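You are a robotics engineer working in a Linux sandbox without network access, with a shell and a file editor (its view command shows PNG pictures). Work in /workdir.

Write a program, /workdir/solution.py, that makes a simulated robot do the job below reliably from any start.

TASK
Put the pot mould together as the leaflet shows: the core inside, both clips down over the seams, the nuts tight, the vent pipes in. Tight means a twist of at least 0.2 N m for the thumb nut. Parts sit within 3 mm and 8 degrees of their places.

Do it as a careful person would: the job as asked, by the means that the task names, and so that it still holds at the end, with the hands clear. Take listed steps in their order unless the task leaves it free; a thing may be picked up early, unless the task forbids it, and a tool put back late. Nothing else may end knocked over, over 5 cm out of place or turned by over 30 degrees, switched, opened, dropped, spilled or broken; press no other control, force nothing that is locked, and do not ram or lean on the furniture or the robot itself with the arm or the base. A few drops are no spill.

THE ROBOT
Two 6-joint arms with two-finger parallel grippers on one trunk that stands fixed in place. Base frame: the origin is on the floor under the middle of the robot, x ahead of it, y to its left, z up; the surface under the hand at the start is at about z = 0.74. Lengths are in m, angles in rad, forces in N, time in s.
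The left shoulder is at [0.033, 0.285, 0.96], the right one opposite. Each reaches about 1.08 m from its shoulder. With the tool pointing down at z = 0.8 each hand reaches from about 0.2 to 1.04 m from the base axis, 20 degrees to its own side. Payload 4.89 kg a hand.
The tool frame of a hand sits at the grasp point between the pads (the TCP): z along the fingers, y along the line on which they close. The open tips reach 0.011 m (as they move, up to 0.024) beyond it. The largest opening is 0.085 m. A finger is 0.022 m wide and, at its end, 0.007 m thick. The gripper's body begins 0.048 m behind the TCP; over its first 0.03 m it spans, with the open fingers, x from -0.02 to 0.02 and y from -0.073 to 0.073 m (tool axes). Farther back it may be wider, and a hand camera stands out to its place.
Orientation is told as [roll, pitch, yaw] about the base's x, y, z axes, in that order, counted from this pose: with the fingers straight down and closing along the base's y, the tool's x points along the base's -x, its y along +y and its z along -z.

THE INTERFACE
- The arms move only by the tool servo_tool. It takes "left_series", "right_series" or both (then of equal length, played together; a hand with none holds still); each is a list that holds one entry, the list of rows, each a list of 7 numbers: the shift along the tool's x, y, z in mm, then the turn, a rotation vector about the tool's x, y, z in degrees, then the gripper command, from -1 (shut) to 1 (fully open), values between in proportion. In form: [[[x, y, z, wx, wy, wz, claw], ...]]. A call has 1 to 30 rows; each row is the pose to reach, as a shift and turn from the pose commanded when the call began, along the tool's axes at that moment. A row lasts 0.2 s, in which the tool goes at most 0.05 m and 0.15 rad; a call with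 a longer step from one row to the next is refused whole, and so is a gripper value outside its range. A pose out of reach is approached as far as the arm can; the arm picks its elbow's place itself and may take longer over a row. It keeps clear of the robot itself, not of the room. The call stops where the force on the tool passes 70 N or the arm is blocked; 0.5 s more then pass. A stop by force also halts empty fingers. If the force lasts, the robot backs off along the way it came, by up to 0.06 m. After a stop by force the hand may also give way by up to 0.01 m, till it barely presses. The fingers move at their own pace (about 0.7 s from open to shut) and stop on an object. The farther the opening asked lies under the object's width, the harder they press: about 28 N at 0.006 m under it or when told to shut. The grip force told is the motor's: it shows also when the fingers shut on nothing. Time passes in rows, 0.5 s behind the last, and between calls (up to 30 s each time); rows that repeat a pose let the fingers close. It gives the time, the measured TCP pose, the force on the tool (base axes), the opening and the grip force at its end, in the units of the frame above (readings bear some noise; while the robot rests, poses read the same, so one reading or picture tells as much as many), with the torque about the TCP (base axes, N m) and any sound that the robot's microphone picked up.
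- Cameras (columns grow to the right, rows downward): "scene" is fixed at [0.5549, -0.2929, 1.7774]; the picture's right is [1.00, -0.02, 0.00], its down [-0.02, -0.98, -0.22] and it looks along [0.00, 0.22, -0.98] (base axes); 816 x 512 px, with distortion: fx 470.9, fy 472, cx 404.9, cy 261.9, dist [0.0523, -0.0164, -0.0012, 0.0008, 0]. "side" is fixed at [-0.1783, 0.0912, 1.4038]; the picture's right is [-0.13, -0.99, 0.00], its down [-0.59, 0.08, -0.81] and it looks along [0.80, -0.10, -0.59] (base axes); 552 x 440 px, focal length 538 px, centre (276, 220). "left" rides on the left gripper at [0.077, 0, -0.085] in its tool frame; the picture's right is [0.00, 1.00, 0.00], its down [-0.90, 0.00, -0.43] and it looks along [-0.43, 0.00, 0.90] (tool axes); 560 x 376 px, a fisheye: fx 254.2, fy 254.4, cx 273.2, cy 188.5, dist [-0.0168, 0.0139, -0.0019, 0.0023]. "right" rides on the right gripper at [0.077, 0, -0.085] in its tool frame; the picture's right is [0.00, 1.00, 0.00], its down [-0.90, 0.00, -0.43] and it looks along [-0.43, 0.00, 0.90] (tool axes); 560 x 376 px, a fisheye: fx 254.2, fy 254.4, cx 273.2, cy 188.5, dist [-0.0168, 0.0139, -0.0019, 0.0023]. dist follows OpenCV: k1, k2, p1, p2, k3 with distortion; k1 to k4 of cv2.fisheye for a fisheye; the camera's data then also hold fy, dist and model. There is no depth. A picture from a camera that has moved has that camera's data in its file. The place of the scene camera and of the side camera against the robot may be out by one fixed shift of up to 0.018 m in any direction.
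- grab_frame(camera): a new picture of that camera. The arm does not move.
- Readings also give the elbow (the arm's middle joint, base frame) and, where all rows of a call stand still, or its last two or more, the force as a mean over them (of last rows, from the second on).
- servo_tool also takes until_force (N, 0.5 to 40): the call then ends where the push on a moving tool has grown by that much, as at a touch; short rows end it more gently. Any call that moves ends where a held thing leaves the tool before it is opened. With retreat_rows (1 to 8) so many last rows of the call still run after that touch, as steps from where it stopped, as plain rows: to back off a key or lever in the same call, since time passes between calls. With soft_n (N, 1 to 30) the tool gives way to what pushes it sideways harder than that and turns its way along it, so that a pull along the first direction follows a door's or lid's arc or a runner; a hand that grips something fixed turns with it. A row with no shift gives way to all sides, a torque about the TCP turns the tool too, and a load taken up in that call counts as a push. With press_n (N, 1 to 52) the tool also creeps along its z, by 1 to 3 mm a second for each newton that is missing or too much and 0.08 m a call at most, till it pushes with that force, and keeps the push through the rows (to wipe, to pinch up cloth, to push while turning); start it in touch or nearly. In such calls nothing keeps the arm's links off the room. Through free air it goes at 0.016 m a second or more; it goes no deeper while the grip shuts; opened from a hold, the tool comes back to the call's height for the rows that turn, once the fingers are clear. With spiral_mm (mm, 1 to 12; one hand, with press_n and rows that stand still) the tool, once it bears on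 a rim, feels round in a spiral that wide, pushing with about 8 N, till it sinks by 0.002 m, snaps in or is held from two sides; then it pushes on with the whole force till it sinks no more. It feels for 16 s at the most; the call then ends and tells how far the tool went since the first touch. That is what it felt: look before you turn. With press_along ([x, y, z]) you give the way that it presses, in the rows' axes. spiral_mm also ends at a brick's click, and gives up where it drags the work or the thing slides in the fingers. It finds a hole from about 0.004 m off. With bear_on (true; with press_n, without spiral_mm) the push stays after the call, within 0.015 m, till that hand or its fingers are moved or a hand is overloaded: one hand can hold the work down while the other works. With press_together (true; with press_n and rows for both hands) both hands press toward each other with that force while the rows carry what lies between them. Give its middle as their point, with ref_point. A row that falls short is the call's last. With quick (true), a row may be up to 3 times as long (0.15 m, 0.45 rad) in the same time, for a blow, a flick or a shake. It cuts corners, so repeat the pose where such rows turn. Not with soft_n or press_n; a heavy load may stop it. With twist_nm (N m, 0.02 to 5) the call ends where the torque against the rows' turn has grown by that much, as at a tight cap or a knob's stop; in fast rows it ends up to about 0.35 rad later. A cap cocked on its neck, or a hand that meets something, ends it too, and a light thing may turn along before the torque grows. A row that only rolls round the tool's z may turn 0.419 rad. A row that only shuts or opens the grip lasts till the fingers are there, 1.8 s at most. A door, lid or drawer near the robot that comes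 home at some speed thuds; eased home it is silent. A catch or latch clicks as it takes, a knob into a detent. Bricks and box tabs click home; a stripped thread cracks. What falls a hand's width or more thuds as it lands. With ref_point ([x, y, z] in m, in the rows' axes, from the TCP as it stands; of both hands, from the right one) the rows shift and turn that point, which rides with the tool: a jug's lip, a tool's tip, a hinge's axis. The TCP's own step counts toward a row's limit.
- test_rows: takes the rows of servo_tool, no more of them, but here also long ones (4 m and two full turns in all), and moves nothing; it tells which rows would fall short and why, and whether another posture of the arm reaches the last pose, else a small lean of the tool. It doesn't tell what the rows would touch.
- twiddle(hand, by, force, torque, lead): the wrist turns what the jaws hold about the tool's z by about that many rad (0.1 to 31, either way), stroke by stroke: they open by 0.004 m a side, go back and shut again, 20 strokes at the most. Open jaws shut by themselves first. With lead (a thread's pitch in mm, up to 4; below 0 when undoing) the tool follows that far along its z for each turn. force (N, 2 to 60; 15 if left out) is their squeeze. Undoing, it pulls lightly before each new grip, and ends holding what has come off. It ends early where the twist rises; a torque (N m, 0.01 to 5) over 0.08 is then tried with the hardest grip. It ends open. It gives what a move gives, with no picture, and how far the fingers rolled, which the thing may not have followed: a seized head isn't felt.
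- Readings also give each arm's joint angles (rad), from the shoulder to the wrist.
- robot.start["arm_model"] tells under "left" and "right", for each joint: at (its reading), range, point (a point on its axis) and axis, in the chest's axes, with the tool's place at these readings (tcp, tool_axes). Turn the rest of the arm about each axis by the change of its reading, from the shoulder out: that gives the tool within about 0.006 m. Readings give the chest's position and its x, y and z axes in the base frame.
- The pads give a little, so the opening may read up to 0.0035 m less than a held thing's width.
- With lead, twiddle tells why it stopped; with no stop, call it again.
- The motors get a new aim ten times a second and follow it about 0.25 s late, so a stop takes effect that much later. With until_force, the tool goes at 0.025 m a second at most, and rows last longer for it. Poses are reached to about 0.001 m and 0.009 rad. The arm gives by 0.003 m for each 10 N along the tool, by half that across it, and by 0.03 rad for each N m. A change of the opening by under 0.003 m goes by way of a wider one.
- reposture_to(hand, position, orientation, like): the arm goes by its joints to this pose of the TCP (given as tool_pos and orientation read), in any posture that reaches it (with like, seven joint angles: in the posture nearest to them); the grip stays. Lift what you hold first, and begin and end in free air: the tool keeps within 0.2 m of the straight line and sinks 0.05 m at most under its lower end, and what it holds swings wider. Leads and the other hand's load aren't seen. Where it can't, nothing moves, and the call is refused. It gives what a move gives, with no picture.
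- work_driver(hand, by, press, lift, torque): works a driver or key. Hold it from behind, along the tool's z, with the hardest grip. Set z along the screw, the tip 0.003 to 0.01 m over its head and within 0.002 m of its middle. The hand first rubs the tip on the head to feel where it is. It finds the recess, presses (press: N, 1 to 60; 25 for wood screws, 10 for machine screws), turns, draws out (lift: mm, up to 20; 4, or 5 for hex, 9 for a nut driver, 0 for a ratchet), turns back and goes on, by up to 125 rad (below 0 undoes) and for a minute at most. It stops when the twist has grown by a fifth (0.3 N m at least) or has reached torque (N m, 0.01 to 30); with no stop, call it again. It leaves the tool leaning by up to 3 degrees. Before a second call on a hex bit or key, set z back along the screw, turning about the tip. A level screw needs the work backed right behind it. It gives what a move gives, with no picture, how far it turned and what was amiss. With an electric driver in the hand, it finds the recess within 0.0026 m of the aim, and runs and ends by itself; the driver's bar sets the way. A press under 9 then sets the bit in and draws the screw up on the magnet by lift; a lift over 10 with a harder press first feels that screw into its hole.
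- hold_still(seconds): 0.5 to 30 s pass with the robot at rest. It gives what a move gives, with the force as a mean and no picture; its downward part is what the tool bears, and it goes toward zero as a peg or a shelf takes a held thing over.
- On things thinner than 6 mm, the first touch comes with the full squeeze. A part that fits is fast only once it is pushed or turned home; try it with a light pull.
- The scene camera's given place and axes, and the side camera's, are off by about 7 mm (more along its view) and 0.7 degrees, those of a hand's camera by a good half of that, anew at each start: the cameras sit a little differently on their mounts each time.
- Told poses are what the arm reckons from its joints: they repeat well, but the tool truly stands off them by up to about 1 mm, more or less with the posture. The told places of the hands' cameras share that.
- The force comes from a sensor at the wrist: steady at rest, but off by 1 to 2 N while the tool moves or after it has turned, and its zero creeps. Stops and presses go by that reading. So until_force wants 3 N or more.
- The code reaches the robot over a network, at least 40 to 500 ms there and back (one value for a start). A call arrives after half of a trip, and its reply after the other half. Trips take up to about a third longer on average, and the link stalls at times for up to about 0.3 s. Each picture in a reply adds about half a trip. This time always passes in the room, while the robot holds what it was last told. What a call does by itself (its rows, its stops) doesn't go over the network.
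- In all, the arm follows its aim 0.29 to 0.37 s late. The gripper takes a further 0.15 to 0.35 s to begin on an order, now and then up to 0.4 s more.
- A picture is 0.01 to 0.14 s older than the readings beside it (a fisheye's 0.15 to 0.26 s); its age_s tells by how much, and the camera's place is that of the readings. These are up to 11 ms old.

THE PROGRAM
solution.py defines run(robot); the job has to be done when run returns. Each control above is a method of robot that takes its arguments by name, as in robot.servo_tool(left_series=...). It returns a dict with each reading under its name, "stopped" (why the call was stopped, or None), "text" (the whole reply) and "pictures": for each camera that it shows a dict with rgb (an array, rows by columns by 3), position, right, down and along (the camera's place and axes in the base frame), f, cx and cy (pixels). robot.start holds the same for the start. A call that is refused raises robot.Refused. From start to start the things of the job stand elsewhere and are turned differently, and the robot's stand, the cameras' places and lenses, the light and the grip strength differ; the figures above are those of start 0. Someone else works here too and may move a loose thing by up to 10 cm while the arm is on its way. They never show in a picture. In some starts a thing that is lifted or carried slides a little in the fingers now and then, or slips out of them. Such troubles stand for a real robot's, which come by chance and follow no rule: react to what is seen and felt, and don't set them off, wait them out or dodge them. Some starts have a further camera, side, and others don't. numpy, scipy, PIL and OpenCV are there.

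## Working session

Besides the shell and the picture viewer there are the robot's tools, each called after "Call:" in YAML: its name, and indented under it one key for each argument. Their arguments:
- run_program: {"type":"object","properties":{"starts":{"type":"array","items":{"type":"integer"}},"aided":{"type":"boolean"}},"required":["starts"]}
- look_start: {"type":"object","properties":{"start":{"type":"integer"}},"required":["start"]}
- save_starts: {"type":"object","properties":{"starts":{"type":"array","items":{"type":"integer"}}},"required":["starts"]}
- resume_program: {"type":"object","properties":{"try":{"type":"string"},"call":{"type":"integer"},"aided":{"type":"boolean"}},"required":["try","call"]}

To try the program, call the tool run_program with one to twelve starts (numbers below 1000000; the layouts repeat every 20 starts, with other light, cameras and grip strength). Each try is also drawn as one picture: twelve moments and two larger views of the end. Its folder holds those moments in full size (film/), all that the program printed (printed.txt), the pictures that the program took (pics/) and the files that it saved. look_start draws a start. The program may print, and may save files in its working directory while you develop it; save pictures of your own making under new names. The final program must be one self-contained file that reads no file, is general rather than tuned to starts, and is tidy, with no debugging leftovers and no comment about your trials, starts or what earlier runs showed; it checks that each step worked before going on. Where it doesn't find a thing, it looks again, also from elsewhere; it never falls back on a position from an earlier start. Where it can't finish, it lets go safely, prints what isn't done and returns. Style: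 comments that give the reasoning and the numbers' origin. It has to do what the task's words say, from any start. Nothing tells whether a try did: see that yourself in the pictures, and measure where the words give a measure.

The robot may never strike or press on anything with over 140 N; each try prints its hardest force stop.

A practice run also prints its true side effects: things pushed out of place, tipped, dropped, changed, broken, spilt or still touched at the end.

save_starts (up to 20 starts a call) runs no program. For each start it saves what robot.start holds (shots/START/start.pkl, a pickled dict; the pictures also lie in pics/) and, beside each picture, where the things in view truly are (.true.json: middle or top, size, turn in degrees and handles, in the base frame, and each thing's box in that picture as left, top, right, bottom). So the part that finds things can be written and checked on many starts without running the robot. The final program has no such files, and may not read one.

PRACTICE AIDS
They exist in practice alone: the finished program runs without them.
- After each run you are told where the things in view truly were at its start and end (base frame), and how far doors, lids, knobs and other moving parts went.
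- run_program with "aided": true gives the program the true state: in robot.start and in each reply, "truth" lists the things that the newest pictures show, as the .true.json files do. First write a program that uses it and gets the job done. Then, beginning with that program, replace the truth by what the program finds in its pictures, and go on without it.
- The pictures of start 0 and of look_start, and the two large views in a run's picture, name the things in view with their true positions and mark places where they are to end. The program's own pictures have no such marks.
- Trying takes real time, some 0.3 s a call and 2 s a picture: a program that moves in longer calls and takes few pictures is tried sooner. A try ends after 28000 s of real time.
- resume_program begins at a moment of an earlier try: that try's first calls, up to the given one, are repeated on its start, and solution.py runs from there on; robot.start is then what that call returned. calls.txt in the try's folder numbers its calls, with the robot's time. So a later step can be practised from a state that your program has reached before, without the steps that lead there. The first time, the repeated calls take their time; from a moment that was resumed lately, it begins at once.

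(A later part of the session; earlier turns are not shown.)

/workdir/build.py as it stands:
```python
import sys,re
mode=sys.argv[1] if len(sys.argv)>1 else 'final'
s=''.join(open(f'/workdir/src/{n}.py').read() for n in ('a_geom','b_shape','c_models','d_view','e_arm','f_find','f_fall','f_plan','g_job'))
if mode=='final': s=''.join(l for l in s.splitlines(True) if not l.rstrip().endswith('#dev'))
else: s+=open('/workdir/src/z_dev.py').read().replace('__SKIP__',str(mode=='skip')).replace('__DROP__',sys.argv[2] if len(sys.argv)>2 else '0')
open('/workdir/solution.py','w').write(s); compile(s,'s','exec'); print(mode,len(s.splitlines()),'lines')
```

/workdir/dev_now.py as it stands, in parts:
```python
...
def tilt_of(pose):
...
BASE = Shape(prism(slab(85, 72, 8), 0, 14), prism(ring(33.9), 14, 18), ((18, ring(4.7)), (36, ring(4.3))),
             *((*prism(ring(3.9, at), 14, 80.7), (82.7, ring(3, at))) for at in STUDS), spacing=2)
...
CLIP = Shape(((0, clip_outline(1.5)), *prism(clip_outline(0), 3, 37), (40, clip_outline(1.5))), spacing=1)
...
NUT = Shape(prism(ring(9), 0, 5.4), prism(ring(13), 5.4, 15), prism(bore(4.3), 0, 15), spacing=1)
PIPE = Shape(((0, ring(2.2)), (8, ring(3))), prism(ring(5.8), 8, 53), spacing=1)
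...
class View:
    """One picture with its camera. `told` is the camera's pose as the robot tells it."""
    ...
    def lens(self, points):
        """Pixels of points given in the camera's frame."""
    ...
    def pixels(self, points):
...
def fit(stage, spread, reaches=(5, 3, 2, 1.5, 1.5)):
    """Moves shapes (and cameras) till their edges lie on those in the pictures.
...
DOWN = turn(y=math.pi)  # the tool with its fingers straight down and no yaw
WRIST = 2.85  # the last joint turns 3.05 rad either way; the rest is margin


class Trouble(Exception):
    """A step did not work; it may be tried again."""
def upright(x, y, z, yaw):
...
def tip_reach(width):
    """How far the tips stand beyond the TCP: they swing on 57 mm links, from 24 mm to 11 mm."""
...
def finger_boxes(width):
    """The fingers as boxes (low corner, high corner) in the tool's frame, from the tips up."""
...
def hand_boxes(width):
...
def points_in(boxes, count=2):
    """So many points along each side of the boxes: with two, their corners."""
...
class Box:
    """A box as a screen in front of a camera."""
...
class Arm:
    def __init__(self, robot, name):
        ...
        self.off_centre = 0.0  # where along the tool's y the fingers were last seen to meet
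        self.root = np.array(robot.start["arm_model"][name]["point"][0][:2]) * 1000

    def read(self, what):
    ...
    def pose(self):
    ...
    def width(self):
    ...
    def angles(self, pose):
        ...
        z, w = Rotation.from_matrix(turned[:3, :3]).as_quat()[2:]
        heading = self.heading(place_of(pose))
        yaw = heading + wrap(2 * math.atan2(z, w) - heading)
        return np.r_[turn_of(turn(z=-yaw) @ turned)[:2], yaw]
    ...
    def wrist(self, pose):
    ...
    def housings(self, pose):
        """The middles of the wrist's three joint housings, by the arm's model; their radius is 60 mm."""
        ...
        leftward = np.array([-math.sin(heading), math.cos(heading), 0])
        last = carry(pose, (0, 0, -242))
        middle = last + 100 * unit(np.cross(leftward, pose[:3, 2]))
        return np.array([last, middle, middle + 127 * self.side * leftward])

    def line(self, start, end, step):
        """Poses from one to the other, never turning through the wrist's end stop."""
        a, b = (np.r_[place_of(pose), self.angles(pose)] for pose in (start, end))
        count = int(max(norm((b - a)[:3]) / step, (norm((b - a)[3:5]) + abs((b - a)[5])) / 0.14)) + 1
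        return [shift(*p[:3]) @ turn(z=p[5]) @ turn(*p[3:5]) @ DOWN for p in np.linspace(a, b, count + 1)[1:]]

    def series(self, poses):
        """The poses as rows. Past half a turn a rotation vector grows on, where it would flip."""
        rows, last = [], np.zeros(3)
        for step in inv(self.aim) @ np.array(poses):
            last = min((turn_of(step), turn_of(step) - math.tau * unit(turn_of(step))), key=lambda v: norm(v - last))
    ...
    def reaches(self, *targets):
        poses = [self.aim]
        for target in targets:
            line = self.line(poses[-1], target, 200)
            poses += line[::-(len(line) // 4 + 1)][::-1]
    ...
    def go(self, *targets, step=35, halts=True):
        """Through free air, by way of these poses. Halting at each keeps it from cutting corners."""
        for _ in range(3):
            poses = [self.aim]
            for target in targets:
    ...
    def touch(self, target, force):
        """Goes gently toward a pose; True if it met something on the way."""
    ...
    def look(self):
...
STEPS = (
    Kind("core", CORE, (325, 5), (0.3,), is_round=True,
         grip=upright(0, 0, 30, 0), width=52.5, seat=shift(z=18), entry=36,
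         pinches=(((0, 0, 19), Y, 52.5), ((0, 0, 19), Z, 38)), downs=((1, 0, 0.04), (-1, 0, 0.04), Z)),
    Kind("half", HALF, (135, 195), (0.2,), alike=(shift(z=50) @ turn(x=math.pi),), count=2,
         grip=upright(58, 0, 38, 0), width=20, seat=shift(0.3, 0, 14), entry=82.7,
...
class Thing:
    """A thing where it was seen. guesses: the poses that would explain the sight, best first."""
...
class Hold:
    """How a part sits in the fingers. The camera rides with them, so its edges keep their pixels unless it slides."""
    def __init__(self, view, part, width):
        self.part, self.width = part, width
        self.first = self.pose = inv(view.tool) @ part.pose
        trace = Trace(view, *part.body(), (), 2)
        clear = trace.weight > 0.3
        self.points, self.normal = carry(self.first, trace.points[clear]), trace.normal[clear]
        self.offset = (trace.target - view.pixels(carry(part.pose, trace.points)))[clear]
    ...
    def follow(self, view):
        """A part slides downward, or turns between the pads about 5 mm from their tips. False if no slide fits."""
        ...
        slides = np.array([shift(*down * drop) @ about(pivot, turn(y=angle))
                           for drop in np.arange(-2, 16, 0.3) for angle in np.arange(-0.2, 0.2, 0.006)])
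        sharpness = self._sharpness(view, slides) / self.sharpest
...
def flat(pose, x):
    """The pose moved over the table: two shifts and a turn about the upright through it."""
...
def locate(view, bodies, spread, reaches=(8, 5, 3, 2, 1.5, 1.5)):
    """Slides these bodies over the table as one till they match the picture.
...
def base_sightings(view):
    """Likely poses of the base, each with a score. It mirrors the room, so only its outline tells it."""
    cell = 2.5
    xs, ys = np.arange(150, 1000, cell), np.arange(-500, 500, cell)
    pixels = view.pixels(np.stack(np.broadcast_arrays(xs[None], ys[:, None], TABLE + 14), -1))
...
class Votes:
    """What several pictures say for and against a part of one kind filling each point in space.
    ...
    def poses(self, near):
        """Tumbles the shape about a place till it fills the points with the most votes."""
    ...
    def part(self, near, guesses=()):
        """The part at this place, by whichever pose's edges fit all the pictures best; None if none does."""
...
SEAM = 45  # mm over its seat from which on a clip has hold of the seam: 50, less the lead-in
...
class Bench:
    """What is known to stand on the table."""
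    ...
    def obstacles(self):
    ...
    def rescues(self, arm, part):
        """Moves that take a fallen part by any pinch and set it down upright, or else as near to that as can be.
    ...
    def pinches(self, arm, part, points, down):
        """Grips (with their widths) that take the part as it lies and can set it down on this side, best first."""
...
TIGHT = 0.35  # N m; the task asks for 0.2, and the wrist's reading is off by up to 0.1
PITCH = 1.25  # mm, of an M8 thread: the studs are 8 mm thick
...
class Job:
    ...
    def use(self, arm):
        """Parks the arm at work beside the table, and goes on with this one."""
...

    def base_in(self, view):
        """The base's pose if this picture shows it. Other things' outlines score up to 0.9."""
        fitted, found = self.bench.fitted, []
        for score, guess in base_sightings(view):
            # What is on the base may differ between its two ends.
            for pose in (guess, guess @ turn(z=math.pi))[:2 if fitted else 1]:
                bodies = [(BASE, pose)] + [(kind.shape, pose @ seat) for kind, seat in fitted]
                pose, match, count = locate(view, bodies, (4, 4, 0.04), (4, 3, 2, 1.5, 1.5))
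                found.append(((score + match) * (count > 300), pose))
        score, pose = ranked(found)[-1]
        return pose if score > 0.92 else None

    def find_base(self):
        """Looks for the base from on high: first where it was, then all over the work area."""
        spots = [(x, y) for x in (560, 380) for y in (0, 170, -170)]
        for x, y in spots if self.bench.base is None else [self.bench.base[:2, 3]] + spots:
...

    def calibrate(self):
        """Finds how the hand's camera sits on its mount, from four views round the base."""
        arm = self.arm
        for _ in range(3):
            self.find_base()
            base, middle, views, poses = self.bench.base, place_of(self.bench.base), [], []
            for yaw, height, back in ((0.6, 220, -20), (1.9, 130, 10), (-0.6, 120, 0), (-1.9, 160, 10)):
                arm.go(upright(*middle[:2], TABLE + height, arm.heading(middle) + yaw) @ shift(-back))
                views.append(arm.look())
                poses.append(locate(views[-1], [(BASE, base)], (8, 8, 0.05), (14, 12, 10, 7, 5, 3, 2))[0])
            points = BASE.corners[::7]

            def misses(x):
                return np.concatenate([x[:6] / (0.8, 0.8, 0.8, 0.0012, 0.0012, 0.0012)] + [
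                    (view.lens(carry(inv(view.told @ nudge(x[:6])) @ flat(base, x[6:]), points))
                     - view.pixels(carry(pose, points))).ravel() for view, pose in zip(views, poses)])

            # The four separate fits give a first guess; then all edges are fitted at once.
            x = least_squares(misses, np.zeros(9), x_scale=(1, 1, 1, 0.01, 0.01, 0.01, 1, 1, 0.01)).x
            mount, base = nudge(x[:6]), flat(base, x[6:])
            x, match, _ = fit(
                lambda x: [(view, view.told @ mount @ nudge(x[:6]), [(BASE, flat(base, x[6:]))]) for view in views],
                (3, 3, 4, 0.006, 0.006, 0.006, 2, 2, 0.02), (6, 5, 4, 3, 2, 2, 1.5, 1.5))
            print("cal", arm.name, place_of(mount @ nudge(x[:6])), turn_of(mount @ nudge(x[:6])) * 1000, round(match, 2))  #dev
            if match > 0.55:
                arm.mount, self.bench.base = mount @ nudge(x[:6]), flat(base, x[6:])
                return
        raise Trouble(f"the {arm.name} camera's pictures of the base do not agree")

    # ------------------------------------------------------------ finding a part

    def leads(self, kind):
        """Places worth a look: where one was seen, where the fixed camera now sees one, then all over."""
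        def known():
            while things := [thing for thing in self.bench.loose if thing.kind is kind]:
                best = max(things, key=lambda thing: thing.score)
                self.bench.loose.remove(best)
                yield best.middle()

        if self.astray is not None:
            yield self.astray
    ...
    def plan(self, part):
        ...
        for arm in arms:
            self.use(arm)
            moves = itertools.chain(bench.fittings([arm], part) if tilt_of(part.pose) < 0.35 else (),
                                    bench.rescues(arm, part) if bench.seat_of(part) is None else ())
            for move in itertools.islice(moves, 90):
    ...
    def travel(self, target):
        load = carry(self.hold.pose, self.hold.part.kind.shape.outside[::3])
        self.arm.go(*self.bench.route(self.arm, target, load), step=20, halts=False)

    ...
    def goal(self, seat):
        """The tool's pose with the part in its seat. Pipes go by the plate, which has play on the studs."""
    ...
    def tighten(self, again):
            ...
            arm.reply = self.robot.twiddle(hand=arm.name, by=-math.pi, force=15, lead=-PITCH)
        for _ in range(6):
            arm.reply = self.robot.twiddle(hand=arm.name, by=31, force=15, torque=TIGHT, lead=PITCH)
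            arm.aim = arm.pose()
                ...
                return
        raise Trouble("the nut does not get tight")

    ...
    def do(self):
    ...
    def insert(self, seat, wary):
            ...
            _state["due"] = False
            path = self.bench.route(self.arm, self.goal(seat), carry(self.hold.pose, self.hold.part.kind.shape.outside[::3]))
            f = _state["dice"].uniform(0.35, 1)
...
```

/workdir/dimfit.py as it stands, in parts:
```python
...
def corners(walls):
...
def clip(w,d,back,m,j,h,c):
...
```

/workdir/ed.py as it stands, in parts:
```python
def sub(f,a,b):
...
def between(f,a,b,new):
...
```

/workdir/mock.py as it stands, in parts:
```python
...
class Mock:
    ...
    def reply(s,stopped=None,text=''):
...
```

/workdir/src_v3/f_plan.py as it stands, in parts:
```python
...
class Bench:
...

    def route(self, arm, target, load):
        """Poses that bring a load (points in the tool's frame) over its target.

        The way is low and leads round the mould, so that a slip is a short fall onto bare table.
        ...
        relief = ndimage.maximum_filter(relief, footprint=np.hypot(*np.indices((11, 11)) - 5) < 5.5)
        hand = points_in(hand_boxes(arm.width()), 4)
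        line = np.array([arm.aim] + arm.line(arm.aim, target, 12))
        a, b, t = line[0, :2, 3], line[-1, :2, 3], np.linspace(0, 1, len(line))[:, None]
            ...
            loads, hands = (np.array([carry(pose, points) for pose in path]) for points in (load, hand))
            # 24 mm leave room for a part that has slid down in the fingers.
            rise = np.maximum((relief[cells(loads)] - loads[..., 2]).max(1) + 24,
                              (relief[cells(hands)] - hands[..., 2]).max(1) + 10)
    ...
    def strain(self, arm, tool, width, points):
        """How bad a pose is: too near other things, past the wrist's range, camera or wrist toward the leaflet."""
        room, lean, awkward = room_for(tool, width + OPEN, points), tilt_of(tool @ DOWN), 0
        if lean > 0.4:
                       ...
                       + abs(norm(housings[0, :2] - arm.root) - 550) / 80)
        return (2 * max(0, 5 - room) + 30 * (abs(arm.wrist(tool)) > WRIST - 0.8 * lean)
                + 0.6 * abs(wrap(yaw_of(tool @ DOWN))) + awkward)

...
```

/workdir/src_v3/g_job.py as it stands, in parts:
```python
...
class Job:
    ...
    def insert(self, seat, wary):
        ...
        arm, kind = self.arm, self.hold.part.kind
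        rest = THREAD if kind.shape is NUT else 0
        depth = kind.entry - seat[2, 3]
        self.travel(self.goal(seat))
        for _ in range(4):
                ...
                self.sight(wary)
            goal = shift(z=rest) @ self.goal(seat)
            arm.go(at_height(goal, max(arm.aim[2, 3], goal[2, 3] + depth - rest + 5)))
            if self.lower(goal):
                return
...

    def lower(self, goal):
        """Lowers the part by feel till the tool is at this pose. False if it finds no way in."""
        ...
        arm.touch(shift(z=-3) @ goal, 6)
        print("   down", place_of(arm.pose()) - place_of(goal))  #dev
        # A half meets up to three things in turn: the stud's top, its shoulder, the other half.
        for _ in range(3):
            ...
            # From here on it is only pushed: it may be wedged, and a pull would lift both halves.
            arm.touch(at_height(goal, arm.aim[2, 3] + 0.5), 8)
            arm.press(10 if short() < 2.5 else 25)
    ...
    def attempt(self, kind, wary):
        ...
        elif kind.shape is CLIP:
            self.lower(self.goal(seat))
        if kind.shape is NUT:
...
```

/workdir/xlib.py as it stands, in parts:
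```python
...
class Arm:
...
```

View /workdir/v/a.png

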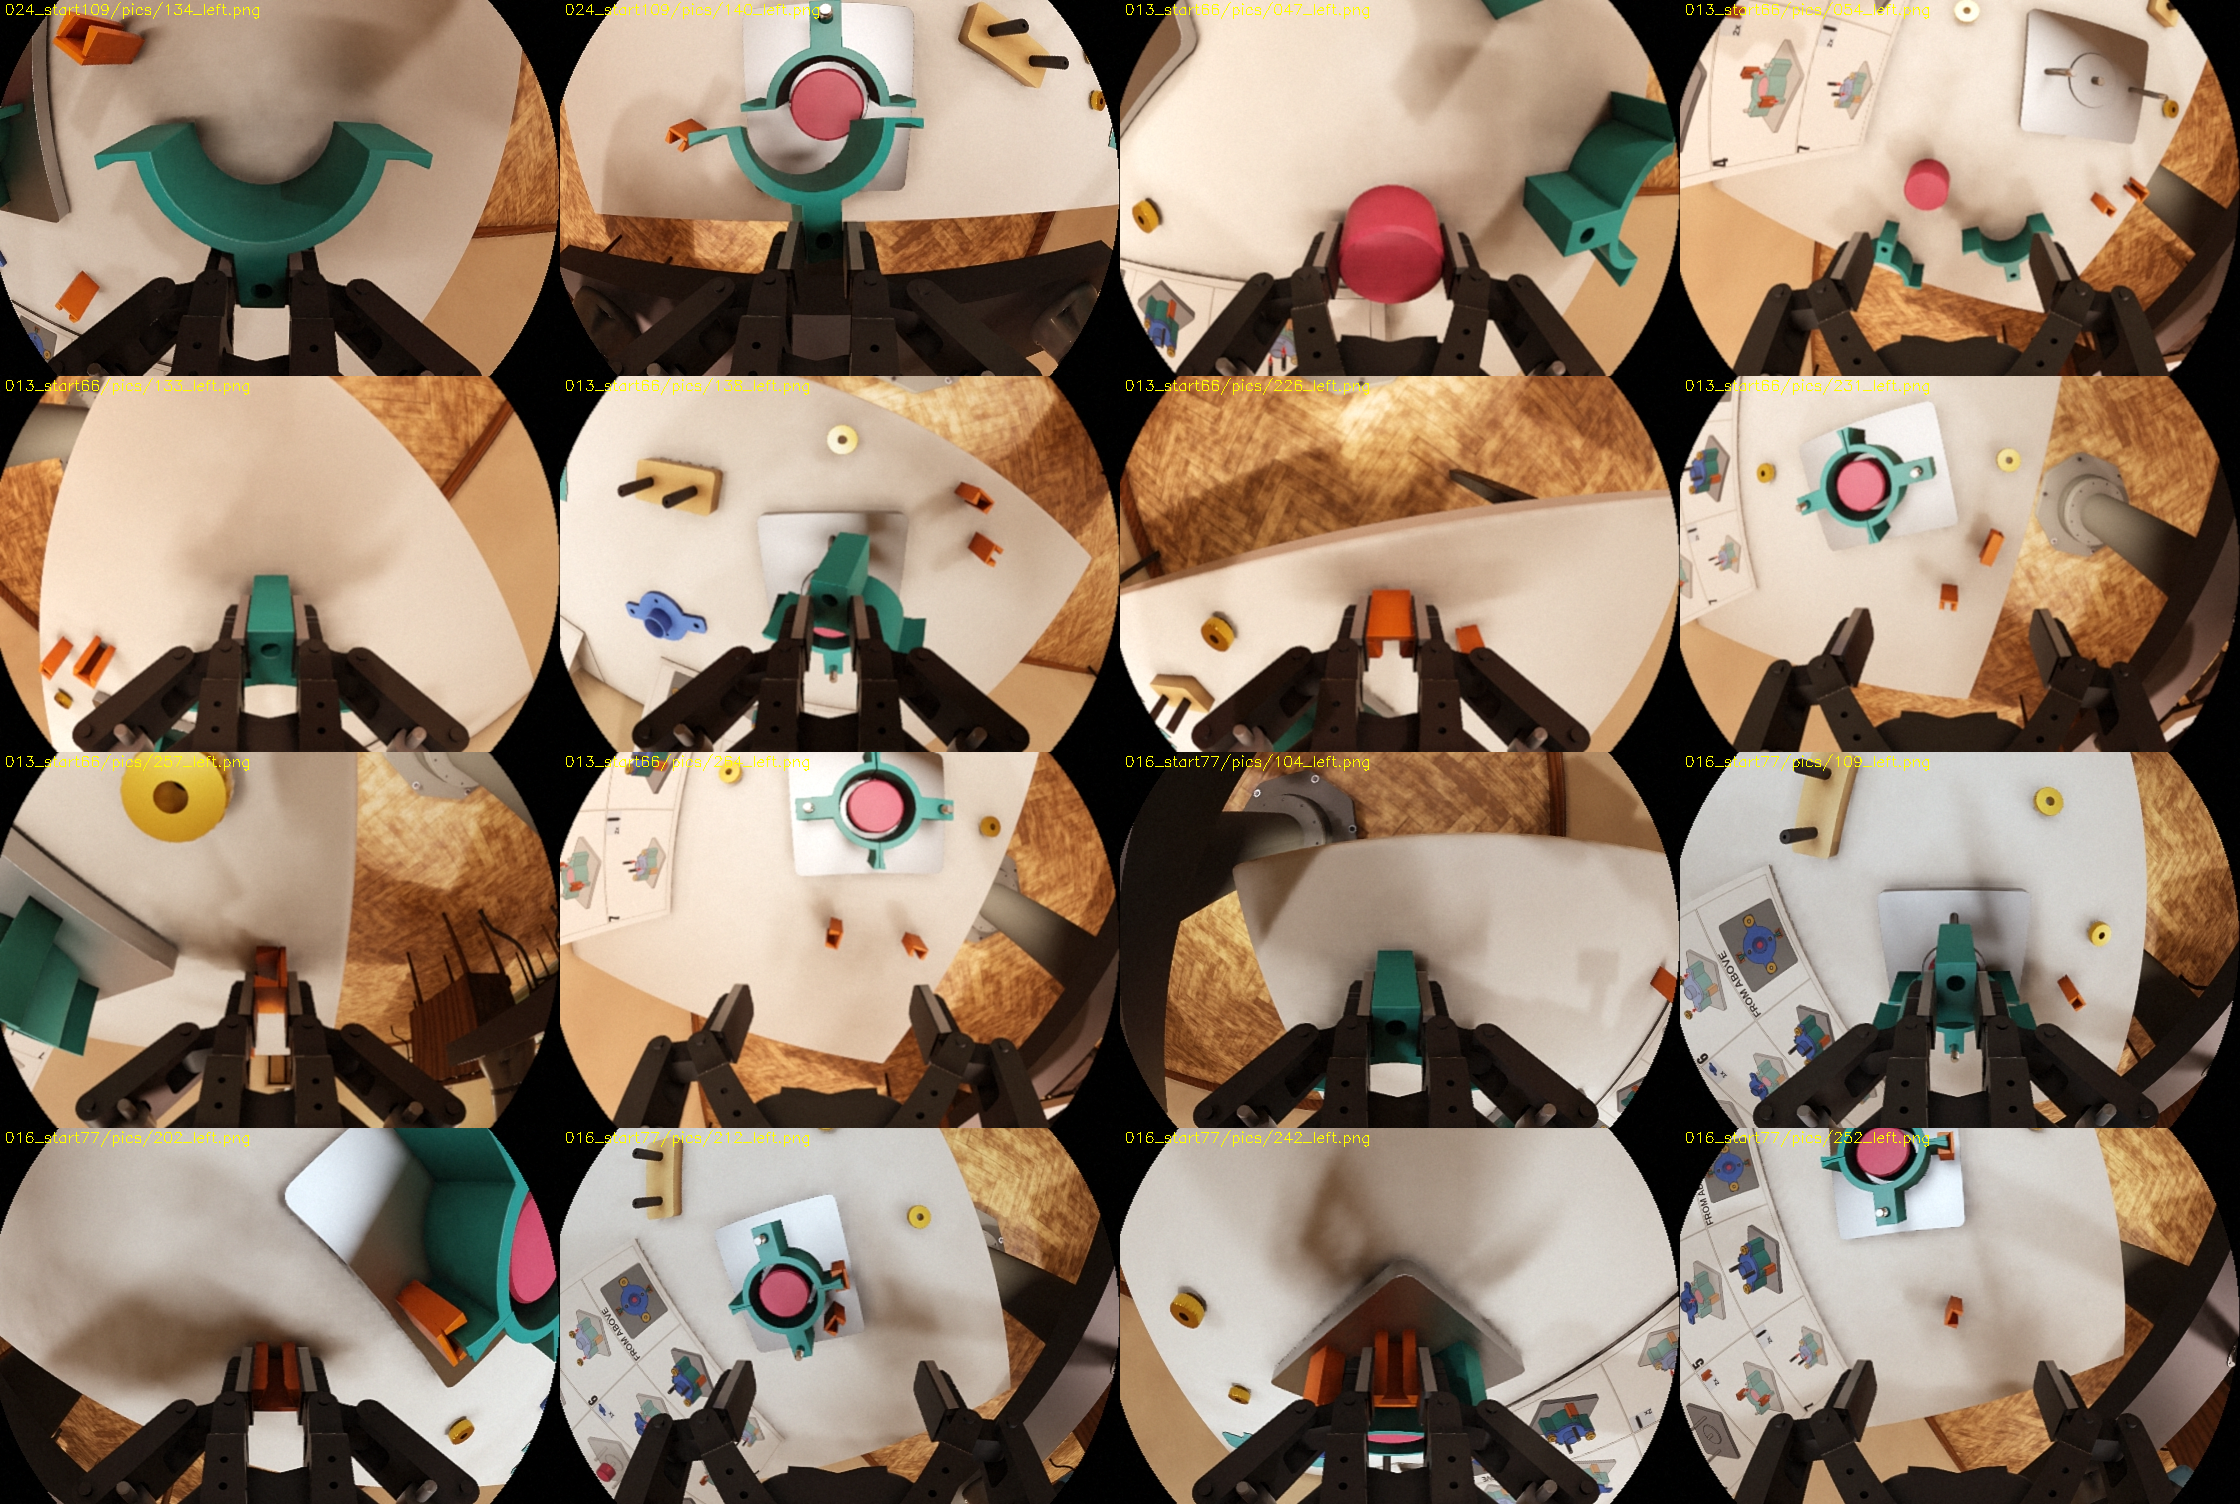

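```bash
cd /workdir && cat > e1.py <<'E'
from ed import sub, between
# ---- reach
sub('e_arm','''WRIST = 2.85  # the last joint turns 3.05 rad either way; the rest is margin
''','''WRIST = 2.85  # the last joint turns 3.05 rad either way; the rest is margin
SPAN = 795  # mm from the shoulder to the wrist; the two long links measure 817, the rest is margin
''')
sub('e_arm','''        self.root = np.array(robot.start["arm_model"][name]["point"][0][:2]) * 1000
''','''        shoulder = np.add(robot.start["arm_model"][name]["point"][0], robot.start["chest position"]) * 1000
        self.root, self.shoulder = shoulder[:2], shoulder
''')
between('e_arm','''        heading = self.heading(place_of(pose))
        leftward''','''    def line(self''','''        last = carry(pose, (0, 0, -242))
        heading = self.heading(last)
        leftward = np.array([-math.sin(heading), math.cos(heading), 0])
        middle = last + 100 * unit(np.cross(leftward, pose[:3, 2]))
        return np.array([last, middle, middle + 127 * self.side * leftward])

    def overreach(self, pose):
        return max(0, norm(self.housings(pose)[2] - self.shoulder) - SPAN)

    def drawn_in(self, pose):
        """The pose, brought as much nearer to the shoulder as the arm needs. From full stretch it could not rise."""
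        return shift(*1.15 * self.overreach(pose) * unit(self.root - pose[:2, 3])) @ pose

''')
sub('e_arm','''        """Through free air, by way of these poses. Halting at each keeps it from cutting corners."""
''','''        """Through free air, by way of these poses. Halting at each keeps it from cutting corners."""
        targets = [self.drawn_in(target) for target in targets]
''')
sub('e_arm','''        for target in targets:
            line = self.line(poses[-1], target, 200)''','''        for target in map(self.drawn_in, targets):
            line = self.line(poses[-1], target, 200)''')
sub('f_plan','''        """How bad a pose is: too near other things, past the wrist's range, camera or wrist toward the leaflet."""
''','''        """How bad a pose is: too near other things, past the joints' range, camera or wrist toward the leaflet."""
''')
sub('f_plan','''        return (2 * max(0, 5 - room) + 30 * (abs(arm.wrist(tool)) > WRIST - 0.8 * lean)
                + 0.6''','''        beyond = abs(arm.wrist(tool)) > WRIST - 0.8 * lean or arm.overreach(tool @ shift(z=-60)) > 0
        return (2 * max(0, 5 - room) + 30 * beyond + 0.6''')
# ---- slides
sub('f_find','''        self.first = self.pose = inv(view.tool) @ part.pose
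''','''        self.first = self.pose = inv(view.tool) @ part.pose
        # How far it can slide before it leaves the pads, which are 36 mm long.
        self.slack = np.clip(tip_reach(width) - carry(self.pose, part.kind.shape.corners)[:, 2].min(), 20, 36)
''')
sub('f_find','np.arange(-2, 16, 0.3)','np.arange(-2, self.slack - 4, 0.3)')
sub('f_plan','''    def route(self, arm, target, load):
        """Poses that bring a load (points in the tool's frame) over its target.
''','''    def route(self, arm, target, hold):
        """Poses that bring the held part over its target.
''')
sub('f_plan','''        hand = points_in(hand_boxes(arm.width()), 4)
''','''        hand, load = points_in(hand_boxes(arm.width()), 4), carry(hold.pose, hold.part.kind.shape.outside[::3])
''')
sub('f_plan','''            # 24 mm leave room for a part that has slid down in the fingers.
            rise = np.maximum((relief[cells(loads)] - loads[..., 2]).max(1) + 24,''','''            # The part is to pass even if it has slid down to the finger tips.
            rise = np.maximum((relief[cells(loads)] - loads[..., 2]).max(1) + hold.slack + 4,''')
sub('g_job','''        load = carry(self.hold.pose, self.hold.part.kind.shape.outside[::3])
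        self.arm.go(*self.bench.route(self.arm, target, load), step=20, halts=False)''','''        self.arm.go(*self.bench.route(self.arm, target, self.hold), step=20, halts=False)''')
sub('z_dev','self.goal(seat), carry(self.hold.pose, self.hold.part.kind.shape.outside[::3]))','self.goal(seat), self.hold)')
E
python3 e1.py; cat ed.py; grep -n "beyond" -A3 src/f_plan.py; python3 -c "
import pickle; s=pickle.load(open('shots/0/start.pkl','rb')); print([k for k in s]); print(s['chest position'])"; sed -n 1,107p src/a_geom.py | grep -n "^def \|^[A-Z]"; grep -n "def unit" -A4 src/a_geom.py;  grep -n "def shift" -A6 src/a_geom.py
```

```text
def sub(f,a,b):
    f='/workdir/src/'+f+'.py' if '/' not in f and not f.endswith('.py') else f
    s=open(f).read(); assert s.count(a)==1,(f,a,s.count(a)); open(f,'w').write(s.replace(a,b))
def between(f,a,b,new):
    f='/workdir/src/'+f+'.py' if '/' not in f and not f.endswith('.py') else f
    s=open(f).read(); i=s.index(a); j=s.index(b,i) if b else len(s); open(f,'w').write(s[:i]+new+s[j:])
5:OPEN = 14  # mm by which the fingers open beyond a part's width
6-LEAN = 1.06  # rad; a hand that leans farther brings its wrist down to the table
7-HOPELESS = 15  # a strain from which on the hand would hit something
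8-THREAD = 6.7  # mm that a nut stands over its seat when it rests on the start of the thread
--
141:        beyond = abs(arm.wrist(tool)) > WRIST - 0.8 * lean or arm.overreach(tool @ shift(z=-60)) > 0
142:        return (2 * max(0, 5 - room) + 30 * beyond + 0.6 * abs(wrap(yaw_of(tool @ DOWN))) + awkward)
143-
144-    def next_strain(self, arm, kind, rest, points):
145-        """The strain of taking a part again from this rest: from above, or if it lies, leaning toward its top."""
['stopped', 'text', 'time', 'left_tool_pos', 'left_orientation', 'left_force', 'left_ft_torque', 'left_gripper_width', 'left_grasp_force', 'left_joint angles', 'left_elbow', 'right_tool_pos', 'right_orientation', 'right_force', 'right_ft_torque', 'right_gripper_width', 'right_grasp_force', 'right_joint angles', 'right_elbow', 'chest position', 'chest axes', 'pictures', 'arm_model']
[-0.0001, 0.0002, 0.96]
3:Every part is modelled as a solid. It is found by its colour and outline, then measured by fitting
7:Lengths are in mm and angles in rad.
24:TABLE = 740.0  # height of the table top, from the task
25:X, Y, Z = np.eye(3)
28:def shift(x=0.0, y=0.0, z=0.0):
34:def turn(x=0.0, y=0.0, z=0.0):
41:def nudge(six):
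46:def at_height(pose, z):
50:def aligning(vector, target):
57:def about(point, motion):
62:def inv(pose):
66:def carry(pose, points):
70:def place_of(pose):
74:def yaw_of(pose):
78:def tilt_of(pose):
82:def turn_of(pose):
86:def close(pose, other, distance, angle):
91:def wrap(angle):
95:def norm(vector):
99:def unit(vectors):
103:def ranked(pairs):
99:def unit(vectors):
100-    return vectors / np.maximum(np.linalg.norm(vectors, axis=-1, keepdims=True), 1e-9)
101-
102-
103-def ranked(pairs):
28:def shift(x=0.0, y=0.0, z=0.0):
29-    pose = np.eye(4)
30-    pose[:3, 3] = x, y, z
31-    return pose
32-
33-
34-def turn(x=0.0, y=0.0, z=0.0):
```

```bash
cd /workdir && cat > e2.py <<'E'
from ed import sub, between
sub('e_arm','''        shoulder = np.add(robot.start["arm_model"][name]["point"][0], robot.start["chest position"]) * 1000
        self.root, self.shoulder = shoulder[:2], shoulder
''','''        self.shoulder = np.add(robot.start["arm_model"][name]["point"][0], robot.start["chest position"]) * 1000
        self.root = self.shoulder[:2]
''')
between('g_job','''    def base_in(self, view):''','''    def find_base''','''    def base_in(self, view):
        """The base's pose if this picture shows most of it. Other things' outlines score up to 0.97."""
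        before, fitted, found = self.bench.base, self.bench.fitted, []
        for score, guess in base_sightings(view):
            # Being where it was seen before speaks for a candidate.
            score += 0.3 * (before is not None and close(guess, before, 60, math.inf))
            # What is on the base may differ between its two ends.
            for pose in (guess, guess @ turn(z=math.pi))[:2 if fitted else 1]:
                bodies = [(BASE, pose)] + [(kind.shape, pose @ seat) for kind, seat in fitted]
                pose, match, count = locate(view, bodies, (4, 4, 0.04), (4, 3, 2, 1.5, 1.5))
                found.append(((score + match) * (count > 450), pose))
        score, pose = ranked(found)[-1]
        return pose if score > 0.98 else None

''')
sub('f_find','np.arange(150, 1000, cell)','np.arange(200, 1000, cell)')
between('g_job','''    def calibrate(self):''','''    # ------------------------------------------------------------ finding a part''','''    def calibrate(self):
        """Finds how the hand's camera sits on its mount, from four views round the base."""
        self.find_base()
        arm, base, middle, views, poses = self.arm, self.bench.base, place_of(self.bench.base), [], []
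        for yaw, height, back in ((0.6, 220, -20), (1.9, 130, 10), (-0.6, 120, 0), (-1.9, 160, 10)):
            arm.go(upright(*middle[:2], TABLE + height, arm.heading(middle) + yaw) @ shift(-back))
            views.append(arm.look())
            pose, match, _ = locate(views[-1], [(BASE, base)], (8, 8, 0.05), (14, 12, 10, 7, 5, 3, 2))
            print("   calview", round(match, 2))  #dev
            poses.append(pose)
        points = BASE.corners[::7]

        def misses(x):
            return np.concatenate([x[:6] / (0.8, 0.8, 0.8, 0.0012, 0.0012, 0.0012)] + [
                (view.lens(carry(inv(view.told @ nudge(x[:6])) @ flat(base, x[6:]), points))
                 - view.pixels(carry(pose, points))).ravel() for view, pose in zip(views, poses)])

        # The four separate fits give a first guess; then all edges are fitted at once.
        x = least_squares(misses, np.zeros(9), x_scale=(1, 1, 1, 0.01, 0.01, 0.01, 1, 1, 0.01)).x
        mount, base = nudge(x[:6]), flat(base, x[6:])
        x, match, _ = fit(
            lambda x: [(view, view.told @ mount @ nudge(x[:6]), [(BASE, flat(base, x[6:]))]) for view in views],
            (3, 3, 4, 0.006, 0.006, 0.006, 2, 2, 0.02), (6, 5, 4, 3, 2, 2, 1.5, 1.5))
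        print("cal", arm.name, place_of(mount @ nudge(x[:6])), turn_of(mount @ nudge(x[:6])) * 1000, round(match, 2))  #dev
        if match < 0.55:
            raise Trouble(f"the {arm.name} camera's pictures of the base do not agree")
        arm.mount, self.bench.base = mount @ nudge(x[:6]), flat(base, x[6:])

    def prepare(self, arm):
        """Readies an arm's camera. If that fails, the base was not where it seemed, and is looked for afresh."""
        self.use(arm)
        for _ in range(4):
            try:
                return self.calibrate()
            except Trouble as trouble:
                print(f"Trying again: {trouble}.")
                self.bench.base = None
        raise Trouble(f"the {arm.name} camera could not be set up")

''')
sub('g_job','''            pose, match, _ = locate(views[-1], [(BASE, base)], (8, 8, 0.05), (14, 12, 10, 7, 5, 3, 2))
            print("   calview", round(match, 2))  #dev
            poses.append(pose)
''','''            poses.append(locate(views[-1], [(BASE, base)], (8, 8, 0.05), (14, 12, 10, 7, 5, 3, 2))[0])
''')
sub('g_job','''            self.use(arm)
            self.calibrate()
''','''            self.prepare(arm)
''')
between('g_job','''        for _ in range(6):
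            arm.reply = self.robot.twiddle''','''        raise Trouble("the nut does not get tight")''','''        slips = 0
        for _ in range(8):
            arm.reply = self.robot.twiddle(hand=arm.name, by=31, force=15, torque=TIGHT, lead=PITCH)
            arm.aim, why = arm.pose(), arm.reply["stopped"] or ""
            print("   twiddle", place_of(arm.aim), why, [l for l in arm.reply["text"].split("\\n") if "roll" in l or "strokes:" in l])  #dev
            # Weaker fingers slip on the nut a little short of TIGHT. Twice over 0.2 N m, that will do.
            slips += any(float(twist) > 0.22 for twist in re.findall(r"about ([\\d.]+) N m", why))
            if "rose to the torque" in why or slips == 2:
                return
''')
E
python3 e2.py; sed -n 1,25p src/a_geom.py; sed -n 84,92p src/a_geom.py
```

```text
"""Puts the pot mould together: core, two halves, two clips, plate, two nuts, two vent pipes.

Every part is modelled as a solid. It is found by its colour and outline, then measured by fitting
the model's edges to the hand camera's pictures: on the table, in the fingers and in its seat. The
last millimetres go by feel. A part that slips is looked for from all sides, stood up and taken again.

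Lengths are in mm and angles in rad.
"""

import contextlib
import copy
import itertools
import math

import cv2
import numpy as np
from scipy import ndimage
from scipy.optimize import least_squares
from scipy.spatial.distance import cdist
from scipy.spatial.transform import Rotation

# ---------------------------------------------------------------- poses (4 x 4, mm)

TABLE = 740.0  # height of the table top, from the task
X, Y, Z = np.eye(3)


def close(pose, other, distance, angle):
    step = inv(other) @ pose
    return norm(place_of(step)) < distance and norm(turn_of(step)) < angle


def wrap(angle):
    return (angle + math.pi) % math.tau - math.pi
```

```bash
cd /workdir && cat > e3.py <<'E'
from ed import sub, between
sub('a_geom','import math\n','import math\nimport re\n')
between('g_job','''        rest = THREAD if kind.shape is NUT else 0
        depth''','''        self.travel(self.goal(seat))''','''        seat = shift(z=THREAD * (kind.shape is NUT)) @ seat
        depth = kind.entry - seat[2, 3]
''')
sub('g_job','''            goal = shift(z=rest) @ self.goal(seat)
            arm.go(at_height(goal, max(arm.aim[2, 3], goal[2, 3] + depth - rest + 5)))
            if self.lower(goal):''','''            goal = self.goal(seat)
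            arm.go(at_height(goal, max(arm.aim[2, 3], goal[2, 3] + depth + 5)))
            if self.lower(seat):''')
between('g_job','''    def lower(self, goal):''','''        # A half meets up to three''','''    def lower(self, seat):
        """Lowers the part by feel into this seat. False if it finds no way in."""
        arm, kind = self.arm, self.hold.part.kind
        limit = SEAM if kind.shape is CLIP else 2.5

        def short():
            return arm.pose()[2, 3] - self.goal(seat)[2, 3]

        def aside():
            return norm((arm.pose() - self.goal(seat))[:2, 3])

        arm.touch(shift(z=-3) @ self.goal(seat), 6)
        print("   down", place_of(arm.pose()) - place_of(self.goal(seat)))  #dev
        if short() > 2.5 and kind.shape is not PIPE:  # it may only have slid down in the fingers
            self.hold.follow(arm.look())
''')
s=open('src/g_job.py').read()
s=s.replace('place_of(arm.pose()) - place_of(goal))  #dev','place_of(arm.pose()) - place_of(self.goal(seat)))  #dev')
s=s.replace('arm.touch(at_height(goal, arm.aim[2, 3] + 0.5), 8)','arm.touch(at_height(self.goal(seat), arm.aim[2, 3] + 0.5), 8)')
s=s.replace('self.lower(self.goal(seat))','self.lower(seat)')
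open('src/g_job.py','w').write(s)
E
python3 e3.py; python3 build.py skip; cat > t_slide2.py <<'E'
from t_slide import *
import io,contextlib
runs=sorted(glob.glob('runs/013_*')+glob.glob('runs/015_start7[45]')+['runs/016_start77','runs/024_start109','runs/022_start84'])[int(sys.argv[1])::2]
for r in runs:
    for p in pairs(r):
        v0=p.mk(p.first); part=S.Thing(p.kind,[v0.tool@p.hold]); h=S.Hold(v0,part,p.kind.width)
        if S.tilt_of(part.pose)>.2: continue
        fs=p.later[:2]+([p.next] if p.next and p.next.split('/')[-1] in('140_left.png','138_left.png','109_left.png') else [])
        for f in fs:
            o=io.StringIO(); t=time.time()
            with contextlib.redirect_stdout(o): h.follow(p.mk(f))
            print(r[5:],p.kind.name,f.split('/')[-1],round(h.slack),o.getvalue().strip(),round(time.time()-t,1),flush=True)
E
export OMP_NUM_THREADS=1; time (python3 t_slide2.py 0 > s0.txt & python3 t_slide2.py 1 > s1.txt; wait); cat s0.txt s1.txt | python3 -c "
import sys,re,numpy as np,collections
C=collections.defaultdict(list)
for l in sys.stdin:
    m=re.search(r'\[(.*)\] (\S+) (\S+) (\S+)',l); v=np.array(m[1].split(),float); C[l.split()[1]].append((float(m[3]),float(m[4]),float(l.split()[3])))
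    if abs(v[2])>2.5 or float(m[3])<.45: print(l.strip())
for k,v in C.items(): v=np.array(v); print(k,len(v),np.percentile(v[:,0],[0,10,50]).round(2),v[:,1].mean().round(1),np.median(v[:,2]))"
```

```text
skip 1835 lines
013_start62 half 102_left.png 36 in hand [-1.2 -0.   4.9] -3.2 0.47 6.2
013_start62 half 111_left.png 36 in hand [-0.7  0.   3.1] -1.5 0.55 6.2
013_start66 half 113_left.png 36 in hand [-1.   0.   3.3] -2.9 0.61 5.2
013_start66 half 138_left.png 35 in hand [ 2.1 -0.  12.4] 5.0 0.17 2.1
013_start66 plate 335_right.png 20 in hand [-0.   0.   3.7] -0.1 0.73 4.2
015_start74 half 181_left.png 36 in hand [-0.8 -0.  -2.8] -2.5 0.7 2.2
016_start77 half 109_left.png 36 in hand [-1.3  0.1 25. ] -4.9 0.32 1.6
016_start77 clip 292_left.png 31 in hand [ 0.1 -0.   0.4] 0.6 0.35 2.1
016_start77 plate 946_left.png 20 in hand [-0.   0.1  6.4] -0.1 0.57 4.5
016_start77 plate 953_left.png 20 in hand [-0.   0.   6.4] -0.1 0.56 1.0
016_start77 plate 1021_left.png 20 in hand [0.7 0.  4.6] 1.9 0.57 1.2
024_start109 half 140_left.png 35 in hand [-4.9 -0.   8.7] -11.1 0.16 1.7
013_start65 pipe 290_left.png 20 in hand [ 0.1 -0.  -0.2] 0.2 0.42 0.4
013_start67 half 100_left.png 36 in hand [-1.1 -0.   3.9] -3.2 0.76 4.1
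013_start69 pipe 245_right.png 20 in hand [ 0.2 -0.  -0.2] 0.2 0.41 0.6
015_start75 plate 311_right.png 20 in hand [0.  0.  6.4] 0.2 0.64 2.8
022_start84 half 162_left.png 36 in hand [-2.6  0.   7.8] -6.6 0.61 4.8
022_start84 nut 413_right.png 20 in hand [ 0.1 -0.   2.8] 0.9 0.87 0.6
core 23 [0.71 0.75 0.86] 2.8 28.0
half 37 [0.16 0.52 0.75] 3.8 36.0
clip 30 [0.35 0.69 0.84] 1.7 32.0
plate 33 [0.56 0.58 0.76] 2.4 20.0
nut 26 [0.56 0.67 0.82] 0.9 20.0
pipe 48 [0.41 0.53 0.69] 0.6 20.0
real	3m44.233s
user	3m35.762s
sys	3m2.219s
```

```bash
cd /workdir && python3 - <<'E'
from ed import sub
sub('f_find','''        clear = trace.weight > 0.3
''','''        clear = np.flatnonzero(trace.weight > 0.3)
        clear = clear[::len(clear) // 500 + 1]
''')
E
python3 build.py skip; cat > t_resc.py <<'E'
from t_slide import *
r='runs/024_start109'; L=[e for e in logs(r) if e['stage']=='round']
import lg
st=pickle.load(open('shots/9/start.pkl','rb'))
vs=[e for e in L if e['n']>0][12:16]
def view_of(e):
    f,c,d=e['lens']; C=e['cam']
    v=S.View(dict(rgb=e['rgb'],position=C[:3,3]/1000,right=C[:3,0],down=C[:3,1],along=C[:3,2],f=f[0],fy=f[1],cx=c[0],cy=c[1],dist=d,model='fisheye'))
    v.tool=e['tool']; v.opening=85; v.screens=[(S.Box(low-(1,0,1),high+(1,0,1)),v.tool) for low,high in S.finger_boxes(85)]
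    return v
views=[view_of(e) for e in vs]
b=S.Bench(); b.base=vs[0]['pose']
core,half=S.STEPS[:2]
seat=min((half.seat,S.turn(z=math.pi)@half.seat),key=lambda s:abs(S.carry(b.base@s,half.shape.middle)[0]-413))
b.fitted=[(core,core.seat),(half,seat)]
b.homes=[np.array(h,float) for h in ((342,-190),(494,168),(335,231))]
part=S.Votes(half,views,b.bodies()).part(np.array([344,34,816.]))
pickle.dump((b.base,seat,part.pose),open('resc109.pkl','wb'))
print(part.pose.round(2), S.carry(part.pose,half.shape.corners)[:,2].min())
E
OMP_NUM_THREADS=1 python3 t_resc.py; cat > t_resc2.py <<'E'
from t_slide import *
base,seat,pose=pickle.load(open('resc109.pkl','rb')); st=pickle.load(open('shots/9/start.pkl','rb'))
core,half=S.STEPS[:2]; b=S.Bench(); b.base=base; b.fitted=[(core,core.seat),(half,seat)]
b.homes=[np.array(h,float) for h in ((342,-190),(494,168),(335,231))]
part=S.Thing(half,[pose]); part.studied=True
pts=b.obstacles()
for name in ('left','right'):
    arm=S.Arm(NS(start=st),name)
    for down in S.unit(np.array([(0,0,-1),(0,0,1),*half.downs],float)):
        t=time.time(); p=b.pinches(arm,part,pts,down)
        print(name,down.round(2),len(p),round(time.time()-t,1),[(S.place_of(g).round(),w) for g,w in p[:2]])
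    t=time.time(); m=list(S.itertools.islice(b.rescues(arm,part),90)); print(len(m),time.time()-t)
    for mv in m[:6]:
        tool=mv.start@mv.grip; print(S.place_of(tool).round(),tool[:3,2].round(2),S.place_of(mv.rest).round(),round(math.degrees(S.tilt_of(mv.rest))),(mv.rest@mv.grip)[:3,2].round(2))
E
OMP_NUM_THREADS=1 python3 t_resc2.py; grep -c "rows" runs/024_start109/dev.txt
```

```text
skip 1836 lines
   lies [(5.35, 0.79, 90), (5.31, 0.79, 90), (5.31, 0.79, 90)] [344.2  33.7 816.1]
[[ -0.5  -0.8  -0.1 364.9]
 [  0.    0.1  -1.   57.5]
 [  0.8  -0.5   0.  785.6]
 [  0.    0.    0.    1. ]] 754.0686629060855
left [ 0.  0. -1.] 7 1.0 [(array([68.,  0., 35.]), 20), (array([66.,  0., 36.]), 20)]
left [0. 0. 1.] 26 0.6 [(array([63.,  0.,  4.]), 20), (array([64.,  0.,  4.]), 20)]
left [-1. -0. -0.] 95 3.6 [(array([66., -6., 25.]), 50), (array([71., -6., 25.]), 50)]
left [0.6 0.8 0. ] 3 0.4 [(array([ 60., -14.,  25.]), 50), (array([ 58., -15.,  25.]), 50)]
left [ 0.6 -0.8  0. ] 0 0.1 []
90 3.9294912815093994
[327.  25. 843.] [ 0.4  0.7 -0.6] [ 376. -202.  740.] 0 [ 0.7 -0.2 -0.7]
[327.  25. 843.] [ 0.4  0.7 -0.6] [ 369. -214.  740.] 0 [ 0.5 -0.5 -0.7]
[327.  25. 843.] [ 0.4  0.7 -0.6] [ 374. -174.  740.] 0 [ 0.6  0.3 -0.7]
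[327.  24. 842.] [ 0.4  0.8 -0.5] [ 376. -202.  740.] 0 [ 0.6 -0.2 -0.8]
[327.  24. 842.] [ 0.4  0.8 -0.5] [ 369. -214.  740.] 0 [ 0.5 -0.4 -0.8]
[327.  24. 842.] [ 0.4  0.8 -0.5] [ 357. -223.  740.] 0 [ 0.2 -0.6 -0.8]
right [ 0.  0. -1.] 11 1.0 [(array([69.,  0., 33.]), 20), (array([70.,  0., 32.]), 20)]
right [0. 0. 1.] 14 0.9 [(array([64.,  0.,  5.]), 20), (array([64.,  0.,  4.]), 20)]
right [-1. -0. -0.] 79 2.8 [(array([63., -1., 25.]), 50), (array([66., -6., 25.]), 50)]
right [0.6 0.8 0. ] 4 0.2 [(array([ 60., -14.,  25.]), 50), (array([ 64., -13.,  25.]), 50)]
right [ 0.6 -0.8  0. ] 0 0.1 []
90 6.50257420539856
[326.  26. 844.] [ 0.5  0.6 -0.7] [ 317. -216.  740.] 0 [-0.6 -0.6 -0.6]
[326.  26. 844.] [ 0.5  0.6 -0.7] [315. 209. 740.] 0 [-0.6  0.5 -0.6]
[326.  26. 844.] [ 0.5  0.6 -0.7] [307. 254. 740.] 0 [-0.6  0.5 -0.6]
[326.  28. 845.] [ 0.5  0.5 -0.7] [ 317. -216.  740.] 0 [-0.6 -0.6 -0.5]
[326.  28. 845.] [ 0.5  0.5 -0.7] [ 369. -214.  740.] 0 [ 0.6 -0.6 -0.5]
[326.  28. 845.] [ 0.5  0.5 -0.7] [369. 219. 740.] 0 [ 0.8 -0.3 -0.5]
0
```

```bash
cd /workdir && awk '$2>305 && $2<400' runs/024_start109/calls.txt | tr '\n' ';' | cut -c1-1500; echo; grep -n "lies\|plan\|examine" runs/024_start109/dev.txt | sed -n 8,16p
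```

```text
128 306.3 s servo_tool;129 306.6 s grab_frame;130 311.9 s test_rows;131 317.8 s servo_tool;132 321.7 s servo_tool;133 322.1 s grab_frame;134 322.6 s test_rows;135 326.0 s servo_tool;136 326.3 s grab_frame;137 326.7 s test_rows;138 330.2 s servo_tool;139 330.5 s grab_frame;140 331.1 s test_rows;141 334.5 s servo_tool;142 334.8 s grab_frame;143 355.0 s servo_tool;144 361.5 s test_rows;145 367.7 s servo_tool;146 368.0 s grab_frame;147 368.5 s test_rows;148 371.9 s servo_tool;149 372.2 s grab_frame;150 372.7 s test_rows;151 376.1 s servo_tool;152 376.4 s grab_frame;153 377.0 s test_rows;154 380.4 s servo_tool;155 380.8 s grab_frame;156 387.0 s test_rows;157 392.9 s servo_tool;158 396.9 s servo_tool;159 397.2 s grab_frame;160 397.7 s test_rows;

21:   plan [3.6, 5.1, 7.7, 39.2]
31:   examine [335.4 230.8 765. ] [0.91, 0.37, 0.28] 0.8
32:   plan [21.3, 25.2, 25.3, 51.2]
33:   examine [334.5 235.3 765. ] [0.05, 0.04, 0.03] 0.04
40:   lies [(6.18, 0.94, 180), (6.18, 0.94, 180), (6.17, 0.94, 180)] [432.2 217.6 764.5]
41:   lies [(6.35, 0.94, 180), (6.34, 0.94, 180), (6.34, 0.94, 0)] [431.7 217.2 765.3]
42:   plan [14.4]
54:   lies [(5.48, 0.79, 90), (5.44, 0.8, 90), (0.95, 0.24, 85)] [344.3  33.7 815.8]
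56:   lies [(5.37, 0.79, 90), (5.31, 0.79, 90), (5.29, 0.78, 90)] [344.2  33.7 816.1]
```

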